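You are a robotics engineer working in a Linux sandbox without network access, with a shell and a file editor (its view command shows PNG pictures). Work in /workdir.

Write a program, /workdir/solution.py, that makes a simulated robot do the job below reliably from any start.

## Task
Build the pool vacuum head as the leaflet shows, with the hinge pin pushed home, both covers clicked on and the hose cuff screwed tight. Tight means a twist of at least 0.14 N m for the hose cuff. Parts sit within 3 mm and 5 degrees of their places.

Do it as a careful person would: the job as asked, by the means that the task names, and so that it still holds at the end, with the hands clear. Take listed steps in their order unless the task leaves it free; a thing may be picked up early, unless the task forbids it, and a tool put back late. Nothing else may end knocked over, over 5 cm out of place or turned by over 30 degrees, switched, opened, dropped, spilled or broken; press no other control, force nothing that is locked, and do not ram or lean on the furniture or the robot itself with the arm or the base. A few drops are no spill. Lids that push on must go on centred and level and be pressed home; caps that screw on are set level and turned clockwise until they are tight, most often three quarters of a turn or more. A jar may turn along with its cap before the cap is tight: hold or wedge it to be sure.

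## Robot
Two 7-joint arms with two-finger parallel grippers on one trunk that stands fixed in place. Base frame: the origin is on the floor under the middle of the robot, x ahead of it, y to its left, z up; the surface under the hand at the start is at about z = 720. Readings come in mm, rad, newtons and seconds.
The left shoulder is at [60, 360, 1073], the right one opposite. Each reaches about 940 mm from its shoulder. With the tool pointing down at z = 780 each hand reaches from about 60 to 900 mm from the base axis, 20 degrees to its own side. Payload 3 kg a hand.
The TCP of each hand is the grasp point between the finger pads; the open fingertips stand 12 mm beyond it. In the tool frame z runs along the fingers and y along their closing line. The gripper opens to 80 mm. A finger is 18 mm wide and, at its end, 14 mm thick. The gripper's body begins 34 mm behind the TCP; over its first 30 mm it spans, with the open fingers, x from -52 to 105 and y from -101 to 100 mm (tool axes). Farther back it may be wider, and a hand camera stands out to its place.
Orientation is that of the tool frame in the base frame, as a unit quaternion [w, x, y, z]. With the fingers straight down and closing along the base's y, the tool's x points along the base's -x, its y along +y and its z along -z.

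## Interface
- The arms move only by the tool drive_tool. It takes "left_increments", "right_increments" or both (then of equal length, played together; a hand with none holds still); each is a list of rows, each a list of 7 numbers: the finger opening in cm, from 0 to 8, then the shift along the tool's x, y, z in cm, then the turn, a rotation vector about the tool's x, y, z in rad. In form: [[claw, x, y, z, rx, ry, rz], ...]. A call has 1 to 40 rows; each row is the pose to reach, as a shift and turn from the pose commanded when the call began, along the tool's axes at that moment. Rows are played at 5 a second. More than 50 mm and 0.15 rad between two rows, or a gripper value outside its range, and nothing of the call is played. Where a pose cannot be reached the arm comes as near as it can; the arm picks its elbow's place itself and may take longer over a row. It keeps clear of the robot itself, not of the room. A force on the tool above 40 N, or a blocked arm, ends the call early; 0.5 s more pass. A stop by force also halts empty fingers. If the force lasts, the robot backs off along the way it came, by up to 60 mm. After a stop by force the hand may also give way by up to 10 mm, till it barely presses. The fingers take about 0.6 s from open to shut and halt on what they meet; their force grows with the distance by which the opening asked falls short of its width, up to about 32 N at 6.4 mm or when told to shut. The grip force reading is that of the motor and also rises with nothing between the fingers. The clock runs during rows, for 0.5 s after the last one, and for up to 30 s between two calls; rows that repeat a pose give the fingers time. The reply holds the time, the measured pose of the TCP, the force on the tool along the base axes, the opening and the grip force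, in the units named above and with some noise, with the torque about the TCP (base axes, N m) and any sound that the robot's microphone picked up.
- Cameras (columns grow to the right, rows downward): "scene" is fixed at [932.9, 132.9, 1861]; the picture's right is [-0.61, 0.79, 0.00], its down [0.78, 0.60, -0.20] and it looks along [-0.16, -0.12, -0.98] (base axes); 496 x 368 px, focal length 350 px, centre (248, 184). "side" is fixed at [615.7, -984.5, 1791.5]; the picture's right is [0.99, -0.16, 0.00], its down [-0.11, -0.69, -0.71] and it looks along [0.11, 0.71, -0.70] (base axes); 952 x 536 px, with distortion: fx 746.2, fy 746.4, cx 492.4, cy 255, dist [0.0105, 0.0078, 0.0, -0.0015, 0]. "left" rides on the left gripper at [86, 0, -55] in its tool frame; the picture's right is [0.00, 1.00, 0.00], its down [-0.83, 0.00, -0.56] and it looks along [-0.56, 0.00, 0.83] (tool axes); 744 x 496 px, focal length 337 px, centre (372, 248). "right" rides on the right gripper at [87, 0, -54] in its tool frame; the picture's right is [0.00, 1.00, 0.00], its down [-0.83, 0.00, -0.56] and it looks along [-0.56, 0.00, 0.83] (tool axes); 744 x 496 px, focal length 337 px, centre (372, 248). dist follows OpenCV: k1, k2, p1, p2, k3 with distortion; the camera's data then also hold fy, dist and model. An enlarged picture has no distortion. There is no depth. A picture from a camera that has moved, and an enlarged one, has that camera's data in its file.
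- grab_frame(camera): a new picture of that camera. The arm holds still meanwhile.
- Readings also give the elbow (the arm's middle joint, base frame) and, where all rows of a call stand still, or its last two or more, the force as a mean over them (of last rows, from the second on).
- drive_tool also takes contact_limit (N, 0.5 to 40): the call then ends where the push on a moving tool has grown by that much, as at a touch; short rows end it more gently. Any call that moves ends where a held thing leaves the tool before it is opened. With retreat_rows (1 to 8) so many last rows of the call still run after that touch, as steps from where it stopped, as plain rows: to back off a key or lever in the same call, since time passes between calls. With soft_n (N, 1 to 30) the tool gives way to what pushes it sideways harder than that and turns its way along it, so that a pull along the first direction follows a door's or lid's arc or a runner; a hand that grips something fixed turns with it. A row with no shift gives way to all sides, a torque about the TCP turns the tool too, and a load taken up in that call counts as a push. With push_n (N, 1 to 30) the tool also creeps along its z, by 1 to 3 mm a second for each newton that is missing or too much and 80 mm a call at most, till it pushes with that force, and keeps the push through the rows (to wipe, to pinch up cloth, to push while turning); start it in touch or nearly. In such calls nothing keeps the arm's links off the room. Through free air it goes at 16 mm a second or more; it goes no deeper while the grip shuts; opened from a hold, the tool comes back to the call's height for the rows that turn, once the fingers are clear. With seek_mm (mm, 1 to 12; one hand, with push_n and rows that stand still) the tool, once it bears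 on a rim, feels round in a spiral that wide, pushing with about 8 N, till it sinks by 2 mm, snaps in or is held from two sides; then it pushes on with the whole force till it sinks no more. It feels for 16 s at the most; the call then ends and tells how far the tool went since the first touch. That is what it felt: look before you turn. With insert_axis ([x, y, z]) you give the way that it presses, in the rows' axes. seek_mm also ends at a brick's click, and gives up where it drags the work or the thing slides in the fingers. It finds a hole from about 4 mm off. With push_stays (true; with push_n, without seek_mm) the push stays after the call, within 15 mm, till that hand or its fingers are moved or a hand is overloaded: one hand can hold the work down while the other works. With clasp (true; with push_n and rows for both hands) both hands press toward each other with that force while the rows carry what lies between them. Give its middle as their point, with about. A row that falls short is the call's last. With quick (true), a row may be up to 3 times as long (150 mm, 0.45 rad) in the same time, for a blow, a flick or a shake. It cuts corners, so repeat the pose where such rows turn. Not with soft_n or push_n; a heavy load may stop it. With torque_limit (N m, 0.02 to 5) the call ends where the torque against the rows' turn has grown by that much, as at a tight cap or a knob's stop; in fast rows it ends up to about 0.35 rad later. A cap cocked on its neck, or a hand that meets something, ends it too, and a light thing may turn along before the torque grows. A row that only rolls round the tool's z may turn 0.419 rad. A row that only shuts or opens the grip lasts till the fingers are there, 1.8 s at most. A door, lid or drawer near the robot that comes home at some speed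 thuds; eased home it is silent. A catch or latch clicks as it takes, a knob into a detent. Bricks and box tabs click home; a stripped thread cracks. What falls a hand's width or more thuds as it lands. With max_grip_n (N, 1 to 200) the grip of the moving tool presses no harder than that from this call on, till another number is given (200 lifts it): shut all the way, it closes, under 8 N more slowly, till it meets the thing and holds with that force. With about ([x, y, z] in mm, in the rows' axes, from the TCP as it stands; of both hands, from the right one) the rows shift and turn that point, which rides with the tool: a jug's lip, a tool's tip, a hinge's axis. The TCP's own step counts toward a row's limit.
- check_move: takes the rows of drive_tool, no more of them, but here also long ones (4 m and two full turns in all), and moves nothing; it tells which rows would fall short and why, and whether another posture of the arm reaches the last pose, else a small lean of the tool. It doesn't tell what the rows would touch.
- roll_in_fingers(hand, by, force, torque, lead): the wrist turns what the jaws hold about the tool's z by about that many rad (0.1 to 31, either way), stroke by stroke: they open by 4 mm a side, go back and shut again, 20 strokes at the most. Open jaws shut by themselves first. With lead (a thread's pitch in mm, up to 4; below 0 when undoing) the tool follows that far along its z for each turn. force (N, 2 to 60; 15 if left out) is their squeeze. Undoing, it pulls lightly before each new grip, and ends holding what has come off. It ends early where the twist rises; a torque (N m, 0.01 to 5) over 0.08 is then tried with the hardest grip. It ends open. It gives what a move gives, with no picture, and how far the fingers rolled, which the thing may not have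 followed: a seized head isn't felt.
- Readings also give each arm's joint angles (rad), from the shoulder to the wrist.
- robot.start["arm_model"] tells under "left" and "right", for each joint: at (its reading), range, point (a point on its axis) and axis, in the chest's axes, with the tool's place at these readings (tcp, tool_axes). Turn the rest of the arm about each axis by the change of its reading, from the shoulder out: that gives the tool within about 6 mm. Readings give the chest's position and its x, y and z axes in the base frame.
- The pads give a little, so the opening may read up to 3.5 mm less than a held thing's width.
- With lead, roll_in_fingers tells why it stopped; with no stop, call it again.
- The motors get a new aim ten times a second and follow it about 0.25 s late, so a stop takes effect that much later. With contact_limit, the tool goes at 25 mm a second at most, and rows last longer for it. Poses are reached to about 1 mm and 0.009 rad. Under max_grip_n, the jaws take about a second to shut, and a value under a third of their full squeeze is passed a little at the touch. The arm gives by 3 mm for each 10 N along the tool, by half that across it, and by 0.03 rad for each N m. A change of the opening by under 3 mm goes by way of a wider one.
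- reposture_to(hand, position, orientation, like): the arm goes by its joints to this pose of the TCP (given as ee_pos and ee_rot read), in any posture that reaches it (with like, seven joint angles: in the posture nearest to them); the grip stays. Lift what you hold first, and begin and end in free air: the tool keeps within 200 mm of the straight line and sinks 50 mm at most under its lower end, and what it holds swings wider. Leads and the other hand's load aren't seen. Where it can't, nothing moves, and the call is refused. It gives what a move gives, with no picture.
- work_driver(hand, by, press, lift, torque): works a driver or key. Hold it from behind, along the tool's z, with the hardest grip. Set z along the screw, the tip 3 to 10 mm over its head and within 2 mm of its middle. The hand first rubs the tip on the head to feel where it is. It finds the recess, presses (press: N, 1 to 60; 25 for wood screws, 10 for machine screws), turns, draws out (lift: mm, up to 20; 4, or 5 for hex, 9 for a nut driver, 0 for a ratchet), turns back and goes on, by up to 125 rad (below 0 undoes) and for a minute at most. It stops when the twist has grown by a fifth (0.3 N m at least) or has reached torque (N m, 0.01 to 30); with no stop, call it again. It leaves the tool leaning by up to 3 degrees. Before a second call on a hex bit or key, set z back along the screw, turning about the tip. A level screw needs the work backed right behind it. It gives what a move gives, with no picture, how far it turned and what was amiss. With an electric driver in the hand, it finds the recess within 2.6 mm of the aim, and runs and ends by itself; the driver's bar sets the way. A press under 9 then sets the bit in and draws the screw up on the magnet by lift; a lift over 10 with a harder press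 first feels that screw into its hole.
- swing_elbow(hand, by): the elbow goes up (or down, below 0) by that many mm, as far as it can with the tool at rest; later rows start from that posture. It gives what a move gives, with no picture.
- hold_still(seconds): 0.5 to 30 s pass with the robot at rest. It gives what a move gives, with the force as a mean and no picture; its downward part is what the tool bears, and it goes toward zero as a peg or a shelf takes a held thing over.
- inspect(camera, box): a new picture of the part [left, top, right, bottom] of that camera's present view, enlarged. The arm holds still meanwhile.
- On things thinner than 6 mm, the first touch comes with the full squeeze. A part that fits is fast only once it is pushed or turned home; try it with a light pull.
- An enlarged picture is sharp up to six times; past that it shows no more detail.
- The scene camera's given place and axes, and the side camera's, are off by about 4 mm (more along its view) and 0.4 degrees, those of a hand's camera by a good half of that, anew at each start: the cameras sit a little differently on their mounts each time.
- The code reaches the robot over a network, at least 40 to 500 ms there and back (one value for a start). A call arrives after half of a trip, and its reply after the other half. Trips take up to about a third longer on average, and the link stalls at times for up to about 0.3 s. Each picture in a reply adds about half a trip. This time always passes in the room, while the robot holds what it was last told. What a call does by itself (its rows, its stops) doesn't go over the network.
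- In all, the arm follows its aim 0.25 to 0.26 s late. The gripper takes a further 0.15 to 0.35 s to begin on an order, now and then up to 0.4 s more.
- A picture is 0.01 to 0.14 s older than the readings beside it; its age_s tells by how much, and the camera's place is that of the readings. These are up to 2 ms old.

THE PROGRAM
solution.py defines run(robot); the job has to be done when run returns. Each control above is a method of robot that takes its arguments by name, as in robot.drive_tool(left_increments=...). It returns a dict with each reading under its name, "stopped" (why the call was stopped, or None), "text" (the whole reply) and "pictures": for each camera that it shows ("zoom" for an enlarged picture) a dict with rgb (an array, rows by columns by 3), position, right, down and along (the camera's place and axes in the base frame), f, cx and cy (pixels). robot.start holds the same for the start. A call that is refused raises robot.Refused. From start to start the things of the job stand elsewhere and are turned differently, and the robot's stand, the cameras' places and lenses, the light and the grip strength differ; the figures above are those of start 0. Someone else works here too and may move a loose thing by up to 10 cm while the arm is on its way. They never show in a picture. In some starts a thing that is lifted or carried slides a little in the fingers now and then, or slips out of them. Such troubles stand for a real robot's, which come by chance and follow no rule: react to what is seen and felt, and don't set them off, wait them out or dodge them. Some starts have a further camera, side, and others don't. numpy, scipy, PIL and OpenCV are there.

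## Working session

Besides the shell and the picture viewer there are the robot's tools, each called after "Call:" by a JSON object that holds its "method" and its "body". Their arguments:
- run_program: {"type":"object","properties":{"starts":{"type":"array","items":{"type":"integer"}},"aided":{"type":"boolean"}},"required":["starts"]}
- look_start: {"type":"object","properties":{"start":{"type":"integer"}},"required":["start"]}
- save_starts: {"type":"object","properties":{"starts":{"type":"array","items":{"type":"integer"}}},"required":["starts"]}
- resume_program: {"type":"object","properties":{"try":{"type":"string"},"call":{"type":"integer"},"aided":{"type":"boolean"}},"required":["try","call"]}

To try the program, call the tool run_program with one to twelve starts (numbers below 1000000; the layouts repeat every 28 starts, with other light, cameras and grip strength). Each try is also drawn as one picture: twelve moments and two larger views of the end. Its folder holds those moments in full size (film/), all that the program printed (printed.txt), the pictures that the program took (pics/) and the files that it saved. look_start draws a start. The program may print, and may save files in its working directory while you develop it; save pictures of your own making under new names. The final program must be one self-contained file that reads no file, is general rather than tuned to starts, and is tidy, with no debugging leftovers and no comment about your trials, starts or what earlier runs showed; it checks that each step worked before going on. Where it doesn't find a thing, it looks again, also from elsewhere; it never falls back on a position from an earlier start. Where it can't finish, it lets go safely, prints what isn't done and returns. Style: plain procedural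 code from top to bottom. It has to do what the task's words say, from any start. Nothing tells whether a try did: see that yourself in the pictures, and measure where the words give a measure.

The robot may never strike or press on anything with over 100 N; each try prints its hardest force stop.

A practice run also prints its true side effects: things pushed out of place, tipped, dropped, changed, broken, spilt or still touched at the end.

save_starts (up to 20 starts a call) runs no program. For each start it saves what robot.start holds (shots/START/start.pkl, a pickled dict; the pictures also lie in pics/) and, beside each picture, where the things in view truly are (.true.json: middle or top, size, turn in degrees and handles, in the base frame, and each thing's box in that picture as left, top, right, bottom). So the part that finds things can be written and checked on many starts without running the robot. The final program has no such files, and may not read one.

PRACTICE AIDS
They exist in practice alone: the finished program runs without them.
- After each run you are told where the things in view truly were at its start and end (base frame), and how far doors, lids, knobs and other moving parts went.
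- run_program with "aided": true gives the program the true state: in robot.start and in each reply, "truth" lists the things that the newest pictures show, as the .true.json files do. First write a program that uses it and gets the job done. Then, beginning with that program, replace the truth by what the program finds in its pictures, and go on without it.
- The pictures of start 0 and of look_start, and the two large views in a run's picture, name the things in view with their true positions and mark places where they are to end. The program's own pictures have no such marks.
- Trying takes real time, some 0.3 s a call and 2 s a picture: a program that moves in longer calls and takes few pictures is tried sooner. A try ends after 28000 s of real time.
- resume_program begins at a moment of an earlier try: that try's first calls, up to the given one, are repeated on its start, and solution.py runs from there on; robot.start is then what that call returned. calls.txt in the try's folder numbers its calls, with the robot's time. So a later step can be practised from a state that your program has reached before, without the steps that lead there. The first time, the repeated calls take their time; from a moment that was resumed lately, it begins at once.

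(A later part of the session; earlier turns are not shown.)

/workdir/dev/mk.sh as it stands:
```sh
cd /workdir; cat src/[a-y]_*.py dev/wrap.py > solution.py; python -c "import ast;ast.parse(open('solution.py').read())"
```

```bash
cd /workdir && cat src/f_*.py
```

```text
# ---------------------------------------------------------------- Picking and placing

def over(job, thing, grip):
    """The tool's pose over a part, with the fingertips just above it."""
    tool = pose_of(job, thing) @ grip
    top = carry(pose_of(job, thing), SHAPES[thing['kind']]['corners'])[:, 2].max()
    return raised(tool, top + 22 - tool[2, 3])


def holding(job, plan):
    return -5 < job['reading'][plan['hand'] + '_finger_gap'] - plan['width'] < 4


def let_go(job, hand, gap):
    """Opens the fingers and draws them straight up."""
    for thing in things_on(job, hand):
        attach(job, thing, 'table', pose_of(job, thing))
    set_fingers(job, hand, gap)
    move(job, hand, raised(job['aim'][hand], 45), 15)


def locate(job, hand, thing):
    """Takes a picture and measures a resting part in it, and the plate if it is on that."""
    pictures = [take_picture(job, hand)]
    return ((thing['on'] == 'table' or measure(job, pictures, job['plate'], STEADY))
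            and measure_resting(job, pictures, thing))


def grasp(job, plan):
    """Looks at a part from two heights, comes down on it and shuts the fingers. Tells whether they hold it."""
    hand, thing, grip = plan['hand'], plan['thing'], plan['pick'] @ plan['grip']
    make_room(job, hand)
    job['gap'][hand] = min(plan['width'] + PICK_ROOM, 80)
    travel(job, hand, raised(over(job, thing, grip), 70))
    for _ in range(2):
        if not (locate(job, hand, thing) and move(job, hand, over(job, thing, grip))):
            return False
    plan['origin'] = pose_of(job, thing) @ plan['pick']
    if move(job, hand, pose_of(job, thing) @ grip, contact_limit=5):
        set_fingers(job, hand, 0)
        if holding(job, plan):
            slack = offset(job['tool'][hand], plan['origin'] @ plan['grip']) * (1, 0, 1, 0, 1, 0)
            plan['gripped'] = nudged(np.eye(4), slack) @ inverse(plan['grip'])
            thing.update(on=hand, place=plan['gripped'])
            return True
    let_go(job, hand, plan['width'] + PICK_ROOM)
    if thing is not job['plate']:
        find_again(job, thing)
    return False


def lift(job, plan):
    """Lifts the held part a little, and tells whether it comes free."""
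    hand, start = plan['hand'], job['aim'][plan['hand']]
    if move(job, hand, raised(start, 16), 8) and job['reading'][hand + '_mean force'][2] > -3:
        return holding(job, plan)
    if holding(job, plan):
        move(job, hand, start, contact_limit=8)
    return False


def set_down(job, plan, goal):
    """Lowers the held part onto the table and looks at how it lies. One that is stuck or lost is just let go."""
    hand, thing = plan['hand'], plan['thing']
    tool = goal @ inverse(thing['place'])
    if holding(job, plan) and lift(job, plan) and travel(job, hand, raised(tool, 25)):
        move(job, hand, raised(tool, -3), contact_limit=4)
    held = holding(job, plan)
    let_go(job, hand, plan['width'] + PICK_ROOM)
    if held:
        find_again(job, thing)
    else:
        forget(job, thing)


def shift_plate(job, press_pin=False):
    """Slides the plate, held by its hinge, toward home. Tells whether it did.

    With the pin in, that grip presses it home, and the fingers' gap shows that it is.
    """
    plate, path = job['plate'], plate_path(job)
    pinned = any(thing['kind'] == 'pin' and started_in(job, thing, SEATS['pin'][0]) for thing in job['things'])
    plan = (len(path) > 3 or press_pin) and plan_move(job, plate, path[-1], GRIPS['pinned plate' if pinned else 'plate'])
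    if not plan:
        return False
    if not grasp(job, plan):
        forget(job, plate)
        return True
    hand, path = plan['hand'], plate_path(job)
    if pinned and job['reading'][hand + '_finger_gap'] < plan['width'] + 1:
        pin = next(thing for thing in things_on(job, 'plate') if thing['kind'] == 'pin')
        pin.update(place=frame(SEATS['pin'][0]), pressed=True)
    drive(job, hand, [raised(pose @ plan['grip'], 3) for pose in path] + [path[-1] @ plan['grip']] * 3, contact_limit=12)
    let_go(job, hand, plan['width'] + PICK_ROOM)
    plate['place'] = plate_at(job, *stance(plate['place']))
    if not measure(job, [take_picture(job, hand)], plate, STEADY):
        forget(job, plate)
    return True


def make_way(job, thing, whim):
    """For want of a way to the seat: shifts the plate, or else sets aside what keeps it from home, or the part."""
    if not shift_plate(job):
        blocking = [other for other in loose_parts(job)
                    if room_beside(plate_at(job, *HOME), carry(other['place'], SHAPES[other['kind']]['corners'])) < 14]
        plan = next((plan for other in blocking + [thing] if (plan := plan_aside(job, other, whim))), None)
        if plan and grasp(job, plan):
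            set_down(job, plan, plan['goal'] @ plan['put'])
        else:
            survey(job)


# ---------------------------------------------------------------- Seating the parts

def seat_error(job, thing, seat):
    """How far a part is short of its seat along its way in, how far it is beside that way, and at what angle."""
    kind, place = thing['kind'], inverse(pose_of(job, job['plate'])) @ pose_of(job, thing)
    middle, way = SHAPES[kind]['middle'], unit(ENTRY[kind])
    shift = carry(place, middle) - middle - seat
    angle = twin_angles(kind, untwisted(kind, place, np.eye(4))[:3, :3], LEVEL)
    return shift @ way, np.linalg.norm(np.cross(shift, way)), angle


def sits_in(job, thing, seat):
    short, beside, angle = seat_error(job, thing, seat)
    return -9 < short < 2.2 and beside < 2.5 and angle < 4.5 and (thing['kind'] != 'cover' or 'pressed' in thing)


def started_in(job, thing, seat):
    """Whether a pin or cover has begun its way in, so that it only needs a push."""
    short, beside, angle = seat_error(job, thing, seat)
    return (thing['kind'] in ('pin', 'cover') and -3 < short < np.linalg.norm(ENTRY[thing['kind']]) - 6
            and beside < 3.5 and angle < 12)


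def tool_for(job, plan, seat, shift):
    return pose_of(job, job['plate']) @ frame(seat + shift) @ plan['put'] @ inverse(plan['thing']['place'])


def measure_both(job, plan):
    """Measures the plate and the held part in one picture, and tells whether both are there."""
    if not holding(job, plan):
        return False
    picture = take_picture(job, plan['hand'])
    if not measure(job, [picture], job['plate'], STEADY):
        forget(job, job['plate'])
        return False
    return measure_held(job, picture, plan)


def line_up(job, plan, seat):
    """Brings the held part to where its way into the seat begins. Tells whether it got there."""
    hand, entry = plan['hand'], ENTRY[plan['thing']['kind']]
    for _ in range(4):
        if not measure_both(job, plan):
            return False
        goal = tool_for(job, plan, seat, entry)
        near = (apart(job['tool'][hand], goal) < (2.5, 2)).all()
        if not move(job, hand, goal, contact_limit=4):
            return False
        if near:
            break
    return True


def push_in(job, plan, seat):
    """Moves the held part along its way into the seat. Tells whether it went far enough to be let go."""
    hand, thing = plan['hand'], plan['thing']
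    kind = thing['kind']
    extra, force, slack = PRESS[kind]
    way, release = pose_of(job, job['plate'])[:3, :3] @ unit(ENTRY[kind]), np.linalg.norm(RELEASE[kind])
    for stage in (20, release - extra) if kind == 'pin' else (release - extra,):
        goal = frame(min(0, stage - seat_error(job, thing, seat)[0]) * way) @ job['aim'][hand]
        free = move(job, hand, goal, 2.5, contact_limit=force)
        if kind == 'cover' and ('snap' in job['reading']['text'] or not free and plan['pushes']):
            thing['pressed'] = True
        if not measure_both(job, plan) or seat_error(job, thing, seat)[0] > release + slack + 1:
            return False
    return True


def put_in(job, plan, seat):
    """Takes the held part to its seat and pushes it in. Tells whether it may be let go there."""
    hand, kind = plan['hand'], plan['thing']['kind']
    plan['pushes'] = started_in(job, plan['thing'], seat)
    if plan['pushes']:
        return push_in(job, plan, seat)
    if not (lift(job, plan) and travel(job, hand, tool_for(job, plan, seat, ENTRY[kind] + 20 * Z))):
        return False
    for _ in range(3):
        if not line_up(job, plan, seat):
            return False
        start = job['aim'][hand]
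        if push_in(job, plan, seat):
            return True
        move(job, hand, start, 10)
    return False


def leave(job, plan, seat):
    """Lets go of the part in its seat, and looks at how it lies."""
    hand, thing = plan['hand'], plan['thing']
    let_go(job, hand, plan['width'] + RELEASE_ROOM)
    attach(job, thing, 'plate', raised(pose_of(job, thing), -np.linalg.norm(RELEASE[thing['kind']])))
    job['gap'][hand] = 70
    move(job, hand, raised(job['aim'][hand], 5))
    if not (locate(job, hand, thing) and sits_in(job, thing, seat)):
        inspect(job)


def give_up(job, plan):
    """Returns the held part to the table, near where it came from, and looks everything over."""
    thing = plan['thing']
    if holding(job, plan) and lacking(job) and lift(job, plan):
        survey(job)
    here = carry(plan['origin'], SHAPES[thing['kind']]['middle'])
    set_down(job, plan, resting(thing['kind'], plan['origin'][:3, :3], free_spot(job, thing, here), job['table']))
    survey(job)


def install(job, kind, seat, whim):
    """One attempt to get a part of this kind into the seat. Parts that lie astray on the plate go first."""
    spare = [thing for thing in job['things']
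             if thing['kind'] == kind and not any(sits_in(job, thing, other) for other in SEATS[kind])]
    spare = ([thing for thing in spare if started_in(job, thing, seat)]
             or [thing for thing in spare if thing['on'] == 'plate'] or spare)
    goal = pose_of(job, job['plate']) @ frame(seat + RELEASE[kind])
    plans = [plan for thing in spare if (plan := plan_move(job, thing, goal, GRIPS[kind], whim))]
    plan = min(plans, key=lambda plan: plan['cost'], default=None)
    if not plan:
        make_way(job, spare[0], whim)
    elif not grasp(job, plan):
        survey(job)
    elif put_in(job, plan, seat):
        leave(job, plan, seat)
    else:
        give_up(job, plan)


def empty_seats(job):
    return [(kind, seat) for kind, seats in SEATS.items() for seat in seats
            if not any(thing['kind'] == kind and sits_in(job, thing, seat) for thing in job['things'])]


def assemble(job, last_kind):
    """Fills the seats in the leaflet's order, up to those of this kind."""
    kinds, attempts = list(SEATS)[:list(SEATS).index(last_kind) + 1], []
    find_all(job)
    while steps := [step for step in empty_seats(job) if step[0] in kinds]:
        if attempts.count(steps[0]) > 11:
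            raise Unfinished(f'the {steps[0][0]} does not go into its seat')
        install(job, *steps[0], 3 * attempts.count(steps[0]))
        attempts.append(steps[0])
        find_all(job)


def press_pin(job):
    for _ in range(5):
        assemble(job, 'pin')
        if any(thing['kind'] == 'pin' and 'pressed' in thing for thing in job['things']):
            return
        shift_plate(job, True)
    raise Unfinished('the pin does not go home')


# ---------------------------------------------------------------- Screwing

def cuff_grip(job, hand, cuff, roll):
    """The tool upright on the cuff, at this roll from the middle of the wrist's range."""
    spot = carry(pose_of(job, job['plate']), [*SEATS['cuff'][0][:2], cuff['place'][2, 3] + 45])
    heading, present = wrist_roll(job, hand, frame(spot, DOWN))
    return frame(spot, turn(Z, heading - present + roll) @ DOWN)


def twist(job, hand):
    return job['reading'][hand + '_wrist_torque'][2]


def screw_tight(job):
    """Turns the cuff clockwise, stroke by stroke, pressing the plate to the table, until the twist shows it tight."""
    cuff = next(thing for thing in job['things'] if thing['kind'] == 'cuff')
    hand = min(SIDE, key=lambda hand: strain(job, hand, cuff_grip(job, hand, cuff, 0)))
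    make_room(job, hand)
    job['gap'][hand] = 50
    travel(job, hand, raised(cuff_grip(job, hand, cuff, 115), 35))
    for stroke in range(9):
        if not measure(job, [take_picture(job, hand)], job['plate'], STEADY):
            break
        move(job, hand, cuff_grip(job, hand, cuff, 115), contact_limit=5)
        if not 33 < set_fingers(job, hand, 0) < 42:
            break
        push, start = 18 if stroke else 4, job['aim'][hand]
        drive(job, hand, [start] * 5, push_n=push)
        start = job['aim'][hand]
        free = drive(job, hand, [start @ spin(Z, 10 * k) for k in range(1, 24)], push_n=push, torque_limit=0.25)
        if not free:
            start = job['aim'][hand]
            drive(job, hand, [start] * 4 + [start @ spin(Z, 2 * k) for k in range(1, 6)] + [start @ spin(Z, 10)] * 3,
                  push_n=18)
        tight = twist(job, hand) > 0.22
        move(job, hand, job['tool'][hand])
        cuff['place'] = frame([*SEATS['cuff'][0][:2], job['tool'][hand][2, 3] - job['table'] - 45])
        set_fingers(job, hand, 50)
        if tight:
            let_go(job, hand, 50)
            return
        move(job, hand, cuff_grip(job, hand, cuff, 115))
    let_go(job, hand, 50)
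    raise Unfinished('the cuff is not tight')


# ---------------------------------------------------------------- The job

def begin(robot):
    start = robot.start
    tools = {hand: tool_pose(start, hand) for hand in SIDE}
    mounts = {hand: inverse(tools[hand]) @ listed_camera(start['pictures'][hand]) for hand in SIDE}
    return {'robot': robot, 'reading': start, 'chest': np.array(start['chest position']), 'table': 720.0,
            'tool': tools, 'aim': dict(tools), 'gap': dict.fromkeys(SIDE, 80), 'listed mount': mounts,
            'mount': dict(mounts), 'wood': {}, 'plate': {'kind': 'plate', 'on': 'table', 'place': np.eye(4)},
            'things': [], 'rest': [], 'chance': np.random.default_rng(0)}


def build(job):
    find_all(job)
    job['rest'] = [(thing['kind'], thing['place']) for thing in job['things'] if thing['kind'] == 'wheel']
    for _ in range(3):
        shift_plate(job)
        if not lacking(job):
            break
        find_all(job)
    for hand in SIDE:
        if not any(calibrate(job, hand) or survey(job) for _ in range(3)):
            raise Unfinished('cannot measure the plate')
    press_pin(job)
    assemble(job, 'weight')
    inspect(job)
    assemble(job, 'cuff')
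    screw_tight(job)
    inspect(job)
    assemble(job, 'cuff')


def run(robot):
    job = begin(robot)
    try:
        build(job)
    except Unfinished as reason:
        print('Not done:', reason)
    for hand in SIDE:
        park(job, hand)
```

```bash
cd /workdir && sh dev/mk.sh && grep -rhn "mean force" runs/*/printed.txt runs/*/log.txt 2>/dev/null | head -3
```

```text
3:['stopped', 'text', 'time_s', 'left_ee_pos', 'left_ee_rot', 'left_force', 'left_mean force', 'left_wrist_torque', 'left_finger_gap', 'left_gripper_force', 'left_joint angles', 'left_elbow', 'right_ee_pos', 'right_ee_rot', 'right_force', 'right_mean force', 'right_wrist_torque', 'right_finger_gap', 'right_gripper_force', 'right_joint angles', 'right_elbow', "right joints allow a turn about the tool's z of", 'chest position', 'chest axes', 'truth', 'pictures'] dict_keys([])
3:['stopped', 'text', 'time_s', 'left_ee_pos', 'left_ee_rot', 'left_force', 'left_mean force', 'left_wrist_torque', 'left_finger_gap', 'left_gripper_force', 'left_joint angles', 'left_elbow', 'right_ee_pos', 'right_ee_rot', 'right_force', 'right_mean force', 'right_wrist_torque', 'right_finger_gap', 'right_gripper_force', 'right_joint angles', 'right_elbow', "right joints allow a turn about the tool's z of", 'chest position', 'chest axes', 'truth', 'pictures'] dict_keys([])
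13:['stopped', 'text', 'time_s', 'left_ee_pos', 'left_ee_rot', 'left_force', 'left_mean force', 'left_wrist_torque', 'left_finger_gap', 'left_gripper_force', 'left_joint angles', 'left_elbow', 'right_ee_pos', 'right_ee_rot', 'right_force', 'right_mean force', 'right_wrist_torque', 'right_finger_gap', 'right_gripper_force', 'right_joint angles', 'right_elbow', "right joints allow a turn about the tool's z of", 'chest position', 'chest axes', 'truth', 'pictures']
```

Call:
{"method": "run_program", "body": {"starts": [0,10,1,16], "aided": true}}

```text
start 0: the program ran to its end; ended at 951 s after 495 calls; force stops 0; side effects: none; picture: runs/022_start0/film.png
truly, at the start (base frame, mm): vacuum head plate middle [746.0, 52.0, 749.0], turned -75.0 degrees; pole handle middle [704.0, -162.0, 733.0], turned -80.0 degrees; hinge pin middle [592.0, -199.0, 730.0], turned -103.0 degrees; vacuum head wheel middle [831.0, -213.0, 748.0], turned -77.0 degrees; ballast weight middle [641.0, 452.0, 728.0], turned -118.0 degrees; vacuum head wheel middle [844.0, -271.0, 748.0], turned -77.0 degrees; ballast weight middle [674.0, 377.0, 728.0], turned -92.0 degrees; vacuum head wheel middle [855.0, -330.0, 748.0], turned -77.0 degrees; ballast weight middle [618.0, 330.0, 728.0], turned -69.0 degrees; vacuum head wheel middle [871.0, -388.0, 748.0], turned -77.0 degrees; ballast weight middle [641.0, 261.0, 728.0], turned -62.0 degrees; wheel cover middle [883.0, 405.0, 730.0], turned -93.0 degrees; wheel cover middle [815.0, 290.0, 730.0], turned -90.0 degrees; hose cuff middle [699.0, -285.0, 748.0], turned -81.0 degrees; wheel rest middle [850.0, -301.0, 725.0], turned -77.0 degrees
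truly, at the end (base frame, mm): vacuum head plate middle [661.0, -13.0, 749.0], turned -89.0 degrees; pole handle middle [719.0, -12.0, 766.0], turned -89.0 degrees; hinge pin middle [661.0, -27.0, 766.0], turned -88.0 degrees; vacuum head wheel middle [717.0, -113.0, 743.0], turned -89.0 degrees; ballast weight middle [662.0, -145.0, 742.0], turned -90.0 degrees; vacuum head wheel middle [714.0, 88.0, 743.0], turned -89.0 degrees; ballast weight middle [659.0, 56.0, 742.0], turned -89.0 degrees; vacuum head wheel middle [605.0, 85.0, 743.0], turned -89.0 degrees; ballast weight middle [659.0, 118.0, 742.0], turned -89.0 degrees; vacuum head wheel middle [607.0, -114.0, 743.0], turned -89.0 degrees; ballast weight middle [662.0, -82.0, 742.0], turned -88.0 degrees; wheel cover middle [874.0, 398.0, 730.0], turned -93.0 degrees; wheel cover middle [662.0, -113.0, 763.0], turned -89.0 degrees; hose cuff middle [699.0, -285.0, 748.0], turned -81.0 degrees; slotted lateral middle [761.0, -552.0, 734.0], turned -87.0 degrees; slotted lateral middle [751.0, -618.0, 734.0], turned -92.0 degrees
Not done: the cover does not go into its seat
pictures 176 calls 495 real 741 failed fits 12 {'drops': 1, 'surveys': 13, 'inspects': 14, 'installs': 25, 'aside': 11, 'pushes': 16}

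start 10: the program ran to its end; ended at 510 s after 102 calls; force stops 0; side effects: none; picture: runs/022_start10/film.png
truly, at the start (base frame, mm): vacuum head plate middle [792.0, 67.0, 749.0], turned -82.0 degrees; pole handle middle [687.0, -140.0, 733.0], turned -91.0 degrees; hinge pin middle [701.0, -324.0, 730.0], turned -93.0 degrees; vacuum head wheel middle [813.0, -193.0, 748.0], turned -74.0 degrees; ballast weight middle [649.0, 441.0, 728.0], turned -91.0 degrees; vacuum head wheel middle [829.0, -251.0, 748.0], turned -74.0 degrees; ballast weight middle [626.0, 378.0, 728.0], turned -73.0 degrees; vacuum head wheel middle [843.0, -309.0, 748.0], turned -74.0 degrees; ballast weight middle [613.0, 206.0, 728.0], turned -78.0 degrees; vacuum head wheel middle [862.0, -366.0, 748.0], turned -74.0 degrees; ballast weight middle [626.0, 271.0, 728.0], turned -120.0 degrees; wheel cover middle [815.0, 456.0, 730.0], turned -106.0 degrees; wheel cover middle [804.0, 309.0, 730.0], turned -97.0 degrees; hose cuff middle [667.0, -195.0, 748.0], turned -88.0 degrees; wheel rest middle [836.0, -280.0, 725.0], turned -74.0 degrees
truly, at the end (base frame, mm): vacuum head plate middle [703.0, 38.0, 749.0], turned -91.0 degrees; pole handle middle [687.0, -140.0, 733.0], turned -91.0 degrees; hinge pin middle [701.0, -324.0, 730.0], turned -93.0 degrees; vacuum head wheel middle [813.0, -193.0, 748.0], turned -74.0 degrees; ballast weight middle [649.0, 441.0, 728.0], turned -91.0 degrees; vacuum head wheel middle [829.0, -251.0, 748.0], turned -74.0 degrees; ballast weight middle [626.0, 378.0, 728.0], turned -73.0 degrees; vacuum head wheel middle [843.0, -309.0, 748.0], turned -74.0 degrees; ballast weight middle [613.0, 206.0, 728.0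], turned -78.0 degrees; vacuum head wheel middle [862.0, -366.0, 748.0], turned -74.0 degrees; ballast weight middle [626.0, 271.0, 728.0], turned -120.0 degrees; wheel cover middle [815.0, 456.0, 730.0], turned -106.0 degrees; wheel cover middle [804.0, 309.0, 730.0], turned -97.0 degrees; hose cuff middle [631.0, -260.0, 748.0], turned -88.0 degrees; slotted lateral middle [761.0, -552.0, 734.0], turned -87.0 degrees; slotted lateral middle [751.0, -618.0, 734.0], turned -92.0 degrees
Not done: the handle does not go into its seat
pictures 42 calls 102 real 1501 failed fits 55 {'drops': 0, 'surveys': 12, 'inspects': 0, 'installs': 12, 'aside': 12, 'pushes': 0}

start 1: the program ran to its end; ended at 1107 s after 563 calls; force stops 0; side effects: none; picture: runs/022_start1/film.png
truly, at the start (base frame, mm): vacuum head plate middle [749.0, 59.0, 749.0], turned -77.0 degrees; pole handle middle [667.0, -205.0, 733.0], turned -83.0 degrees; hinge pin middle [626.0, -296.0, 730.0], turned -73.0 degrees; vacuum head wheel middle [894.0, -220.0, 748.0], turned -107.0 degrees; ballast weight middle [709.0, 498.0, 728.0], turned -94.0 degrees; vacuum head wheel middle [876.0, -277.0, 748.0], turned -107.0 degrees; ballast weight middle [618.0, 398.0, 728.0], turned -113.0 degrees; vacuum head wheel middle [856.0, -334.0, 748.0], turned -107.0 degrees; ballast weight middle [676.0, 321.0, 728.0], turned -58.0 degrees; vacuum head wheel middle [841.0, -392.0, 748.0], turned -107.0 degrees; ballast weight middle [679.0, 259.0, 728.0], turned -90.0 degrees; wheel cover middle [926.0, 435.0, 730.0], turned -116.0 degrees; wheel cover middle [834.0, 290.0, 730.0], turned -90.0 degrees; hose cuff middle [739.0, -290.0, 748.0], turned -93.0 degrees; wheel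 rest middle [866.0, -305.0, 725.0], turned -107.0 degrees
truly, at the end (base frame, mm): vacuum head plate middle [658.0, -9.0, 749.0], turned -93.0 degrees; pole handle middle [717.0, -12.0, 766.0], turned -92.0 degrees; hinge pin middle [657.0, -24.0, 765.0], turned -94.0 degrees; vacuum head wheel middle [599.0, -107.0, 743.0], turned -92.0 degrees; ballast weight middle [661.0, 60.0, 742.0], turned -93.0 degrees; vacuum head wheel middle [607.0, 93.0, 743.0], turned -92.0 degrees; ballast weight middle [653.0, -139.0, 742.0], turned -93.0 degrees; vacuum head wheel middle [709.0, -112.0, 743.0], turned -93.0 degrees; ballast weight middle [655.0, -77.0, 742.0], turned -93.0 degrees; vacuum head wheel middle [718.0, 88.0, 743.0], turned -92.0 degrees; ballast weight middle [663.0, 122.0, 742.0], turned -93.0 degrees; wheel cover middle [846.0, 472.0, 730.0], turned -116.0 degrees; wheel cover middle [834.0, 293.0, 730.0], turned -88.0 degrees; hose cuff middle [739.0, -290.0, 748.0], turned -93.0 degrees; slotted lateral middle [761.0, -552.0, 734.0], turned -87.0 degrees; slotted lateral middle [751.0, -618.0, 734.0], turned -92.0 degrees
Not done: the cover does not go into its seat
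pictures 200 calls 563 real 874 failed fits 17 {'drops': 1, 'surveys': 15, 'inspects': 15, 'installs': 27, 'aside': 10, 'pushes': 17}

start 16: the program ran to its end; ended at 764 s after 415 calls; force stops 0; side effects: none; picture: runs/022_start16/film.png
truly, at the start (base frame, mm): vacuum head plate middle [756.0, 45.0, 749.0], turned -103.0 degrees; pole handle middle [689.0, -181.0, 733.0], turned -80.0 degrees; hinge pin middle [620.0, -282.0, 730.0], turned -99.0 degrees; vacuum head wheel middle [930.0, -188.0, 748.0], turned -115.0 degrees; ballast weight middle [669.0, 487.0, 728.0], turned -121.0 degrees; vacuum head wheel middle [904.0, -243.0, 748.0], turned -115.0 degrees; ballast weight middle [646.0, 373.0, 728.0], turned -124.0 degrees; vacuum head wheel middle [877.0, -296.0, 748.0], turned -115.0 degrees; ballast weight middle [621.0, 305.0, 728.0], turned -83.0 degrees; vacuum head wheel middle [853.0, -351.0, 748.0], turned -115.0 degrees; ballast weight middle [681.0, 259.0, 728.0], turned -105.0 degrees; wheel cover middle [835.0, 452.0, 730.0], turned -83.0 degrees; wheel cover middle [828.0, 298.0, 730.0], turned -82.0 degrees; hose cuff middle [765.0, -286.0, 748.0], turned -97.0 degrees; wheel rest middle [891.0, -269.0, 725.0], turned -115.0 degrees; slotted lateral middle [761.0, -552.0, 734.0], turned -87.0 degrees
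truly, at the end (base frame, mm): vacuum head plate middle [672.0, -17.0, 749.0], turned -92.0 degrees; pole handle middle [731.0, -18.0, 766.0], turned -92.0 degrees; hinge pin middle [671.0, -31.0, 766.0], turned -93.0 degrees; vacuum head wheel middle [613.0, -114.0, 743.0], turned 88.0 degrees; ballast weight middle [667.0, -148.0, 742.0], turned -92.0 degrees; vacuum head wheel middle [622.0, 85.0, 743.0], turned -92.0 degrees; ballast weight middle [675.0, 52.0, 742.0], turned -92.0 degrees; vacuum head wheel middle [723.0, -119.0, 743.0], turned 88.0 degrees; ballast weight middle [670.0, -86.0, 742.0], turned -92.0 degrees; vacuum head wheel middle [732.0, 82.0, 743.0], turned -92.0 degrees; ballast weight middle [678.0, 114.0, 742.0], turned -92.0 degrees; wheel cover middle [676.0, 83.0, 763.0], turned -92.0 degrees; wheel cover middle [668.0, -117.0, 763.0], turned -92.0 degrees; hose cuff middle [620.0, -15.0, 778.0], turned 111.0 degrees; slotted lateral middle [761.0, -552.0, 734.0], turned -87.0 degrees; slotted lateral middle [751.0, -618.0, 734.0], turned -92.0 degrees
pictures 124 calls 415 real 682 failed fits 0 {'drops': 0, 'surveys': 2, 'inspects': 3, 'installs': 15, 'aside': 1, 'pushes': 14}
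```

```bash
cd /workdir; grep -v "^ *c[0-9]" runs/022_start0/log.txt | cut -c1-190 | awk '/install \(.cover/{f=1} f' | head -90
```

```text
> install ('cover', (0, -100, 32.1), 0, 'real 471 s')
  > grasp 
    plan cover [815.2 288.6 730.9] left cost 1.3 grip [  0.    0.  -20.5   0.   -5.    0. ]
    p[107] cover table OK share 0.86* col 0.98 moved [ 0.2 -0.  -0.1 -0.   0.  -0. ]  true_err [ 0.3 -1.4  0.8]
    p[108] cover table OK share 0.93* col 0.98 moved [ 0.4  0.  -0.1 -0.  -0.1  0. ]  true_err [ 0.7 -1.4  0.7]
  < grasp True
  > put_in 
    > line_up 
      p[109] plate table OK share 0.61* col 0.79 moved [0.  0.3 0.  0.  0.  0. ]  true_err [ 1.3 -0.6 -0.1]
      p[109] cover left OK share 0.80* col 0.88 moved [-0.2 -1.2 -0.4  0.  -0.1  0.1]  true_err [ 0.6 -0.6 -0.3]
      p[110] plate table OK share 0.70* col 0.97 moved [ 0.2  0.2 -0.   0.  -0.   0.1]  true_err [ 1.5 -0.4 -0.1]
      p[110] cover left OK share 0.80* col 0.88 moved [-0.2 -1.2 -0.4 -0.  -0.1  0. ]  true_err [ 0.9 -1.2 -0.3]
    < line_up True
    > push_in 
      p[111] plate table OK share 0.74* col 0.98 moved [ 0.  -0.3 -0.1  0.   0.  -0.1]  true_err [ 0.5 -1.7 -0.2]
      p[111] cover left OK share 0.83* col 0.87 moved [-0.2 -1.2 -0.4  0.1 -0.1  0. ]  true_err [ 0.7 -1.8 -0.4]
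    < push_in True
  < put_in True
  > leave 
    p[112] plate table OK share 0.68* col 0.89 moved [ 0.1  0.2  0.1  0.  -0.   0.1]  true_err [ 0.7 -1.6 -0.1]
    p[112] cover plate OK share 0.90* col 0.92 moved [ 0.  -0.1  0.2 -0.  -0.  -0.1] place [   0.1 -100.1   32.4] true_err [ 1.  -1.7 -0.2]
  < leave None
< install None
> install ('cover', (0, 100, 32.1), 0, 'real 495 s')
  > grasp 
    plan cover [883.5 403.1 730.9] left cost 4.1 grip [  0.    0.  -20.5   0.  -20.    0. ]
    p[113] cover table OK share 0.92* col 0.99 moved [ 0.1  1.1 -0.1  0.  -0.  -0.1]  true_err [ 0.6 -0.7  0.8]
    p[114] cover table OK share 0.86* col 0.96 moved [ 0.4  0.  -0.1  0.  -0.1  0. ]  true_err [ 1.  -0.7  0.7]
  < grasp True
  > put_in 
  < put_in False
  > give_up 
    > set_down 
    < set_down None
    > survey 
      p[115] plate table OK share 0.78* col 0.90 moved [-1.6 -0.7  0.  -0.1  0.1 -0.1]  true_err [-0.9 -2.3 -0. ]
      p[115] cuff table FAIL share 0.00* col 0.00 moved [0. 0. 0. 0. 0. 0.]  true_err [-3.1  1.7  0.4]
      p[116] cuff table OK share 0.83* col 1.00 moved [ 2.7 -2.5  0.  -0.   0.   0. ]  true_err [-0.4 -0.9  0.4]
      > find_tumbled cover [875.1 395.6 730.9]
      < find_tumbled True [117, 118] 0.86/0.86/0.95/0.95*/0.28/0.31/0.34/0.26/0.95 [ 874.8  396.6  723.8   -4.8 -179.9    0.2] true_err [  0.7  -1.4 -16.7] 8s
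      > inspect 
        p[119, 120, 121] plate table OK share 0.79* col 0.89 moved [ 0.8  1.8  0.2 -0.  -0.   0.1]  true_err [-0.1 -0.5  0.2]
        p[119, 120, 121] wheel plate OK share 0.78* col 0.98 moved [-0.1  0.2 -0.1 -0.1  0.   0.2] place [ 54.8 101.1  23.5] true_err [0.5 0.3 0.5]
        p[119, 120, 121] weight plate OK share 0.95* col 0.98 moved [-0.1 -0.   0.1 -0.2  0.3  0.2] place [-0.3 69.6 22.1] true_err [0.7 0.1 0.2]
        p[119, 120, 121] handle plate OK share 0.82* col 1.00 moved [-0.1  0.1  0.1 -0.1  0.  -0.1] place [-0.8  0.3 46.7] true_err [-0.3 -0.1  0.8]
        p[119, 120, 121] wheel plate OK share 0.82* col 1.00 moved [-0.1  0.1  0.2  0.   0.  -0.3] place [-54.7  99.7  23.6] true_err [-0.   0.5  0.6]
        p[119, 120, 121] cover plate OK share 0.74* col 0.91 moved [-0.2  0.2  0.6 -0.4 -0.1  0.1] place [ -0.1 -99.9  32.9] true_err [ 0.1 -0.3  0.7]
        p[119, 120, 121] pin plate OK share 0.81* col 0.86 moved [ 0.1 -0.1  0.2  0.1 -0.   0.1] place [  0.2 -19.4  46.3] true_err [ 0.3 -0.3  0.5]
        p[119, 120, 121] weight plate OK share 0.93* col 0.82 moved [ 0.   0.1 -0.   0.   0.2  0.1] place [  0.1 131.9  21.1] true_err [ 0.4  0.4 -0.9]
      < inspect None
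    < survey lacking [] plate[661 -14 754] cuff[ 699 -286  748] cover[875 397 713]
  < give_up None
< install None
> install ('cover', (0, 100, 32.1), 3, 'real 530 s')
  > make_way 
    > shift_plate 
    < shift_plate False
    > survey 
      p[122] plate table OK share 0.78* col 0.92 moved [-0.9 -1.7  0.  -0.   0.1 -0.1]  true_err [-0.9 -2.2  0.2]
      p[122] cuff table FAIL share 0.00* col 0.00 moved [0. 0. 0. 0. 0. 0.]  true_err [-0.4 -0.9  0.4]
      p[123] cuff table OK share 0.85* col 1.00 moved [ 0.   0.1 -0.  -0.   0.  -0. ]  true_err [-0.3 -0.8  0.4]
      p[122] cover table OK share 0.82* col 0.98 moved [-0.5 -0.7  0.   0.  -0.  -0.1]  true_err [  1.2  -2.1 -16.7]
      > inspect 
        p[124, 125, 126] plate table OK share 0.77* col 0.89 moved [ 0.7  1.8  0.2  0.  -0.   0.1]  true_err [-0.2 -0.4  0.4]
        p[124, 125, 126] wheel plate OK share 0.80* col 0.98 moved [ 0.1  0.   0.2  0.3 -0.  -0.2] place [ 54.9 101.2  23.7] true_err [0.4 0.5 0.8]
        p[124, 125, 126] weight plate OK share 0.94* col 0.99 moved [ 0.1 -0.1  0.2 -0.  -0.6 -0.2] place [-0.3 69.5 22.3] true_err [0.6 0.1 0.6]
        p[124, 125, 126] handle plate OK share 0.82* col 1.00 moved [-0.  -0.   0.1  0.  -0.1  0. ] place [-0.8  0.3 46.8] true_err [-0.5 -0.   1.1]
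        p[124, 125, 126] wheel plate OK share 0.85* col 1.00 moved [ 0.   0.2 -0.1  0.6 -0.  -0.1] place [-54.6  99.9  23.5] true_err [-0.1  0.8  0.8]
        p[124, 125, 126] cover plate OK share 0.71* col 0.90 moved [ 0.2  0.1 -0.2 -0.2  0.  -0. ] place [  0.1 -99.8  32.8] true_err [ 0.2 -0.1  0.8]
        p[124, 125, 126] pin plate OK share 0.77* col 0.88 moved [ 0.   0.  -0.1  0.1 -0.   0. ] place [  0.2 -19.3  46.3] true_err [ 0.2 -0.2  0.7]
        p[124, 125, 126] weight plate OK share 0.93* col 0.80 moved [-0.1 -0.1  0.1 -0.  -0.  -0. ] place [  0.1 131.9  21.3] true_err [ 0.2  0.4 -0.6]
      < inspect None
    < survey lacking [] plate[661 -13 754] cuff[ 699 -286  748] cover[875 396 713]
  < make_way None
< install None
> install ('cover', (0, 100, 32.1), 6, 'real 547 s')
  > make_way 
    > shift_plate 
    < shift_plate False
    > survey 
      p[127] plate table OK share 0.78* col 0.88 moved [-0.7 -1.8  0.  -0.   0.1 -0.2]  true_err [-0.9 -2.1  0.4]
      p[127] cuff table FAIL share 0.00* col 0.00 moved [0. 0. 0. 0. 0. 0.]  true_err [-0.3 -0.8  0.4]
      p[128] cuff table OK share 0.84* col 1.00 moved [ 0.1 -0.4 -0.  -0.   0.  -0. ]  true_err [-0.2 -1.2  0.4]
      p[127] cover table OK share 0.81* col 0.98 moved [-0.1  0.1  0.  -0.  -0.  -0. ]  true_err [  1.4  -2.1 -16.7]
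      > inspect 
        p[129, 130, 131] plate table OK share 0.81* col 0.90 moved [ 0.6  1.6  0.1 -0.  -0.   0.2]  true_err [-0.3 -0.5  0.5]
        p[129, 130, 131] wheel plate OK share 0.78* col 0.98 moved [-0.1 -0.  -0.  -0.1 -0.   0.1] place [ 54.8 101.2  23.7] true_err [0.2 0.3 0.7]
        p[129, 130, 131] weight plate OK share 0.94* col 1.00 moved [-0.1  0.1 -0.2  0.   0.2  0.1] place [-0.3 69.6 22.2] true_err [0.5 0.1 0.5]
        p[129, 130, 131] handle plate OK share 0.83* col 1.00 moved [-0.1  0.1 -0.1  0.1  0.  -0. ] place [-0.9  0.3 46.8] true_err [-0.6 -0.1  1.1]
        p[129, 130, 131] wheel plate OK share 0.85* col 1.00 moved [-0.1  0.2 -0.1  0.4 -0.   0.3] place [-54.7 100.   23.4] true_err [-0.3  0.8  0.8]
```

View /workdir/runs/022_start0/film.png

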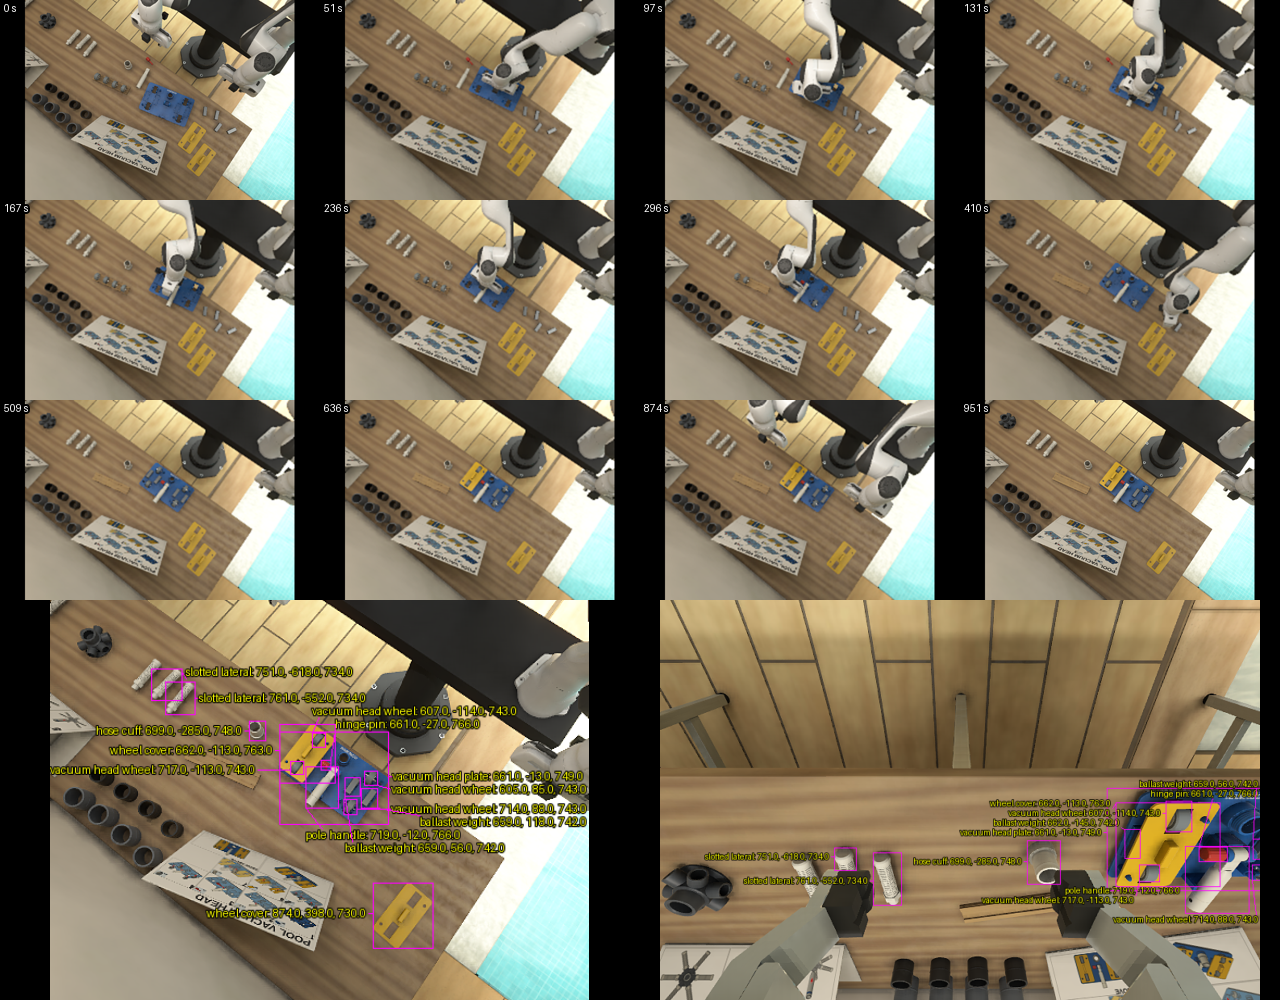

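```bash
cd /workdir && grep -v "^ *c[0-9]" runs/022_start1/log.txt | grep -v " plate OK\|^ *< \(line_up\|push_in\|put_in\|grasp\) True\|^ *> \(line_up\|push_in\|put_in\|grasp\|leave\)\|< leave\|< install\| OK share" | cut -c1-220 | head -70; grep -n "left the tool" -B3 -A3 runs/022_start1/log.txt runs/022_start0/log.txt | cut -c1-250
```

```text
> survey 
  > find_plate 
  < find_plate None
< survey lacking [] plate[749  57 754] weight[679 259 728] weight[617 398 728] cover[837 290 731] wheel[ 898 -227  747] weight[676 320 728] cuff[ 740 -290  748] pin[ 624 -296  730] weight[709 499 728] wheel[ 861 -334  74
> shift_plate 
    plan plate [748.9  56.9 753.9] left cost 1.7 grip [  0.    1.6 -49.2   0.    0.    0. ]
< shift_plate True
> calibrate left
< calibrate (True, np.float64(0.81), np.float64(719.9792887928511), [[1.28, 1.86, 3.01, 0.41, 0.04, -0.02], [0.0, 0.0, 0.0, 0.0, 0.0, 0.0]])
> calibrate right
< calibrate (True, np.float64(0.72), np.float64(719.6863211565587), [[1.28, 1.86, 3.01, 0.41, 0.04, -0.02], [-0.77, -0.48, 6.75, 0.1, -0.11, 0.02]])
> press_pin 
  > install ('handle', (0, 0, 46.2), 0, 'real 103 s')
      plan handle [ 665.3 -202.5  733.2] right cost 1.4 grip [-57.   0.  -7.   0.   0.   0.]
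  > install ('pin', (0, -19, 46.2), 0, 'real 124 s')
      plan pin [ 624.5 -296.1  730.1] right cost 5.2 grip [  0. -12.  -9.   0.   0. -90.]
  > shift_plate 
      plan plate [663.8  13.8 753.4] right cost 1.3 grip [  0.  -10.6 -49.2   0.    0.    0. ]
  < shift_plate True
< press_pin None
> install ('wheel', (55, 100, 22.6), 0, 'real 171 s')
    plan wheel [ 845.  -393.6  746.8] right cost 7.4 grip [  0.   0. -19.   0.   0.   0.]
> install ('wheel', (55, -100, 22.6), 0, 'real 201 s')
    plan wheel [ 860.5 -334.3  746.8] right cost 7.2 grip [  0.   0. -19.   0.   0.   0.]
> install ('wheel', (-55, 100, 22.6), 0, 'real 226 s')
    plan wheel [ 882.3 -276.5  746.4] right cost 12.0 grip [  0.   0. -19.   0.   0.   0.]
> install ('wheel', (-55, -100, 22.6), 0, 'real 254 s')
    plan wheel [ 897.8 -227.5  746.8] right cost 9.2 grip [  0.   0. -19.   0.   0.   0.]
> install ('weight', (0, -131, 22), 0, 'real 282 s')
    plan weight [617.3 398.  727.5] left cost 5.2 grip [  1.   0. -11.   0.  -5.   0.]
> install ('weight', (0, -69, 22), 0, 'real 307 s')
    plan weight [676.4 320.1 727.5] left cost 5.6 grip [  0.   0. -11.   0.   0. -90.]
    < push_in False
    < push_in False
> install ('weight', (0, 69, 22), 0, 'real 345 s')
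    plan weight [709.  498.6 727.5] left cost 3.3 grip [  0.   0. -11.   0.   0.   0.]
> install ('weight', (0, 131, 22), 0, 'real 368 s')
    plan weight [679.4 259.3 727.5] left cost 3.5 grip [  0.   0. -11.   0.   0.   0.]
> inspect 
< inspect None
> install ('cover', (0, -100, 32.1), 0, 'real 400 s')
    plan cover [836.8 290.1 730.2] left cost 1.5 grip [  0.    0.  -20.5   0.   -5.    0. ]
  < put_in False
  > give_up 
    > set_down 
    < set_down None
    > survey 
      p[90] cuff table FAIL share 0.00* col 0.00 moved [0. 0. 0. 0. 0. 0.]  true_err [ 0.6  0.5 -0.3]
      > find_tumbled cover [834.  294.4 730.2]
      < find_tumbled True [92, 93, 94] 0.81/0.81/0.81/0.86*/0.19/0.86/0.25/0.20/0.23 [ 834.1  294.2  724.2 -179.9   -2.9    0.1] true_err [  0.1   1.2 -16.3] 15s
      > inspect 
      < inspect None
    < survey lacking [] plate[661 -10 754] cuff[ 739 -290  748] cover[926 436 730] cover[834 294 714]
  < give_up None
> install ('cover', (0, -100, 32.1), 3, 'real 449 s')
    plan cover [925.6 436.3 730.2] left cost 28.4 grip [ 12.    0.  -20.5   0.  -35.    0. ]
    p[99] cover table FAIL share 0.22/0.23* col 0.37 moved [-2.1  1.9  0.2  0.1 -0.2 -0.2]  true_err [ 80.8 -38.5   0.4]
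  < grasp False
  > survey 
    p[100] cuff table FAIL share 0.00* col 0.00 moved [0. 0. 0. 0. 0. 0.]  true_err [-0.  -0.4 -0.3]
    p[100] cover table FAIL share 0.29* col 0.46 moved [-5.5  1.8 -0.  -0.  -0.  -0.2]  true_err [ 83.9 -39.8   0.2]
    p[101] cover table FAIL share 0.00* col 0.00 moved [0. 0. 0. 0. 0. 0.]  true_err [ 79.7 -35.8   0.2]
    > find_tumbled cover [846.  473.6 730.2]
    < find_tumbled True [102, 103] 0.81/0.87*/0.87/0.11/0.19/0.13/0.23/0.13/0.81 [846.2 473.1 724.  175.2 -40.9  -0.1] true_err [  0.2   1.1 -16.5] 10s
    > inspect 
    < inspect None
  < survey lacking [] plate[661 -10 754] cuff[ 739 -290  748] cover[834 294 714] cover[846 473 713]
> install ('cover', (0, -100, 32.1), 6, 'real 484 s')
  > make_way 
    > shift_plate 
runs/022_start1/log.txt-475-  < grasp True
runs/022_start1/log.txt-476-  > put_in 
runs/022_start1/log.txt-477-    c270 t483 l 5 [834.8, 292.4, 756.1] gap 13.5 F [0.1, 0.2, -0.8] Tz 0.02   
runs/022_start1/log.txt:478:    c271 t485 l 18 [789.1, 196.4, 814.4] gap 0.0 F [-0.6, -0.6, -0.6] Tz 0.04  STOP  the held thing left the tool; the comma 
runs/022_start1/log.txt-479-  < put_in False
runs/022_start1/log.txt-480-  > give_up 
runs/022_start1/log.txt-481-    > set_down 
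--
runs/022_start0/log.txt-611-  < grasp True
runs/022_start0/log.txt-612-  > put_in 
runs/022_start0/log.txt-613-    c343 t607 l 5 [883.8, 403.1, 756.3] gap 13.5 F [-0.5, -0.4, -0.7] Tz 0.02   
runs/022_start0/log.txt:614:    c344 t609 l 17 [813.5, 298.8, 819.4] gap 0.1 F [-1.0, -2.5, 0.8] Tz 0.08  STOP  the held thing left the tool; the comma 
runs/022_start0/log.txt-615-  < put_in False
runs/022_start0/log.txt-616-  > give_up 
runs/022_start0/log.txt-617-    > set_down 
```

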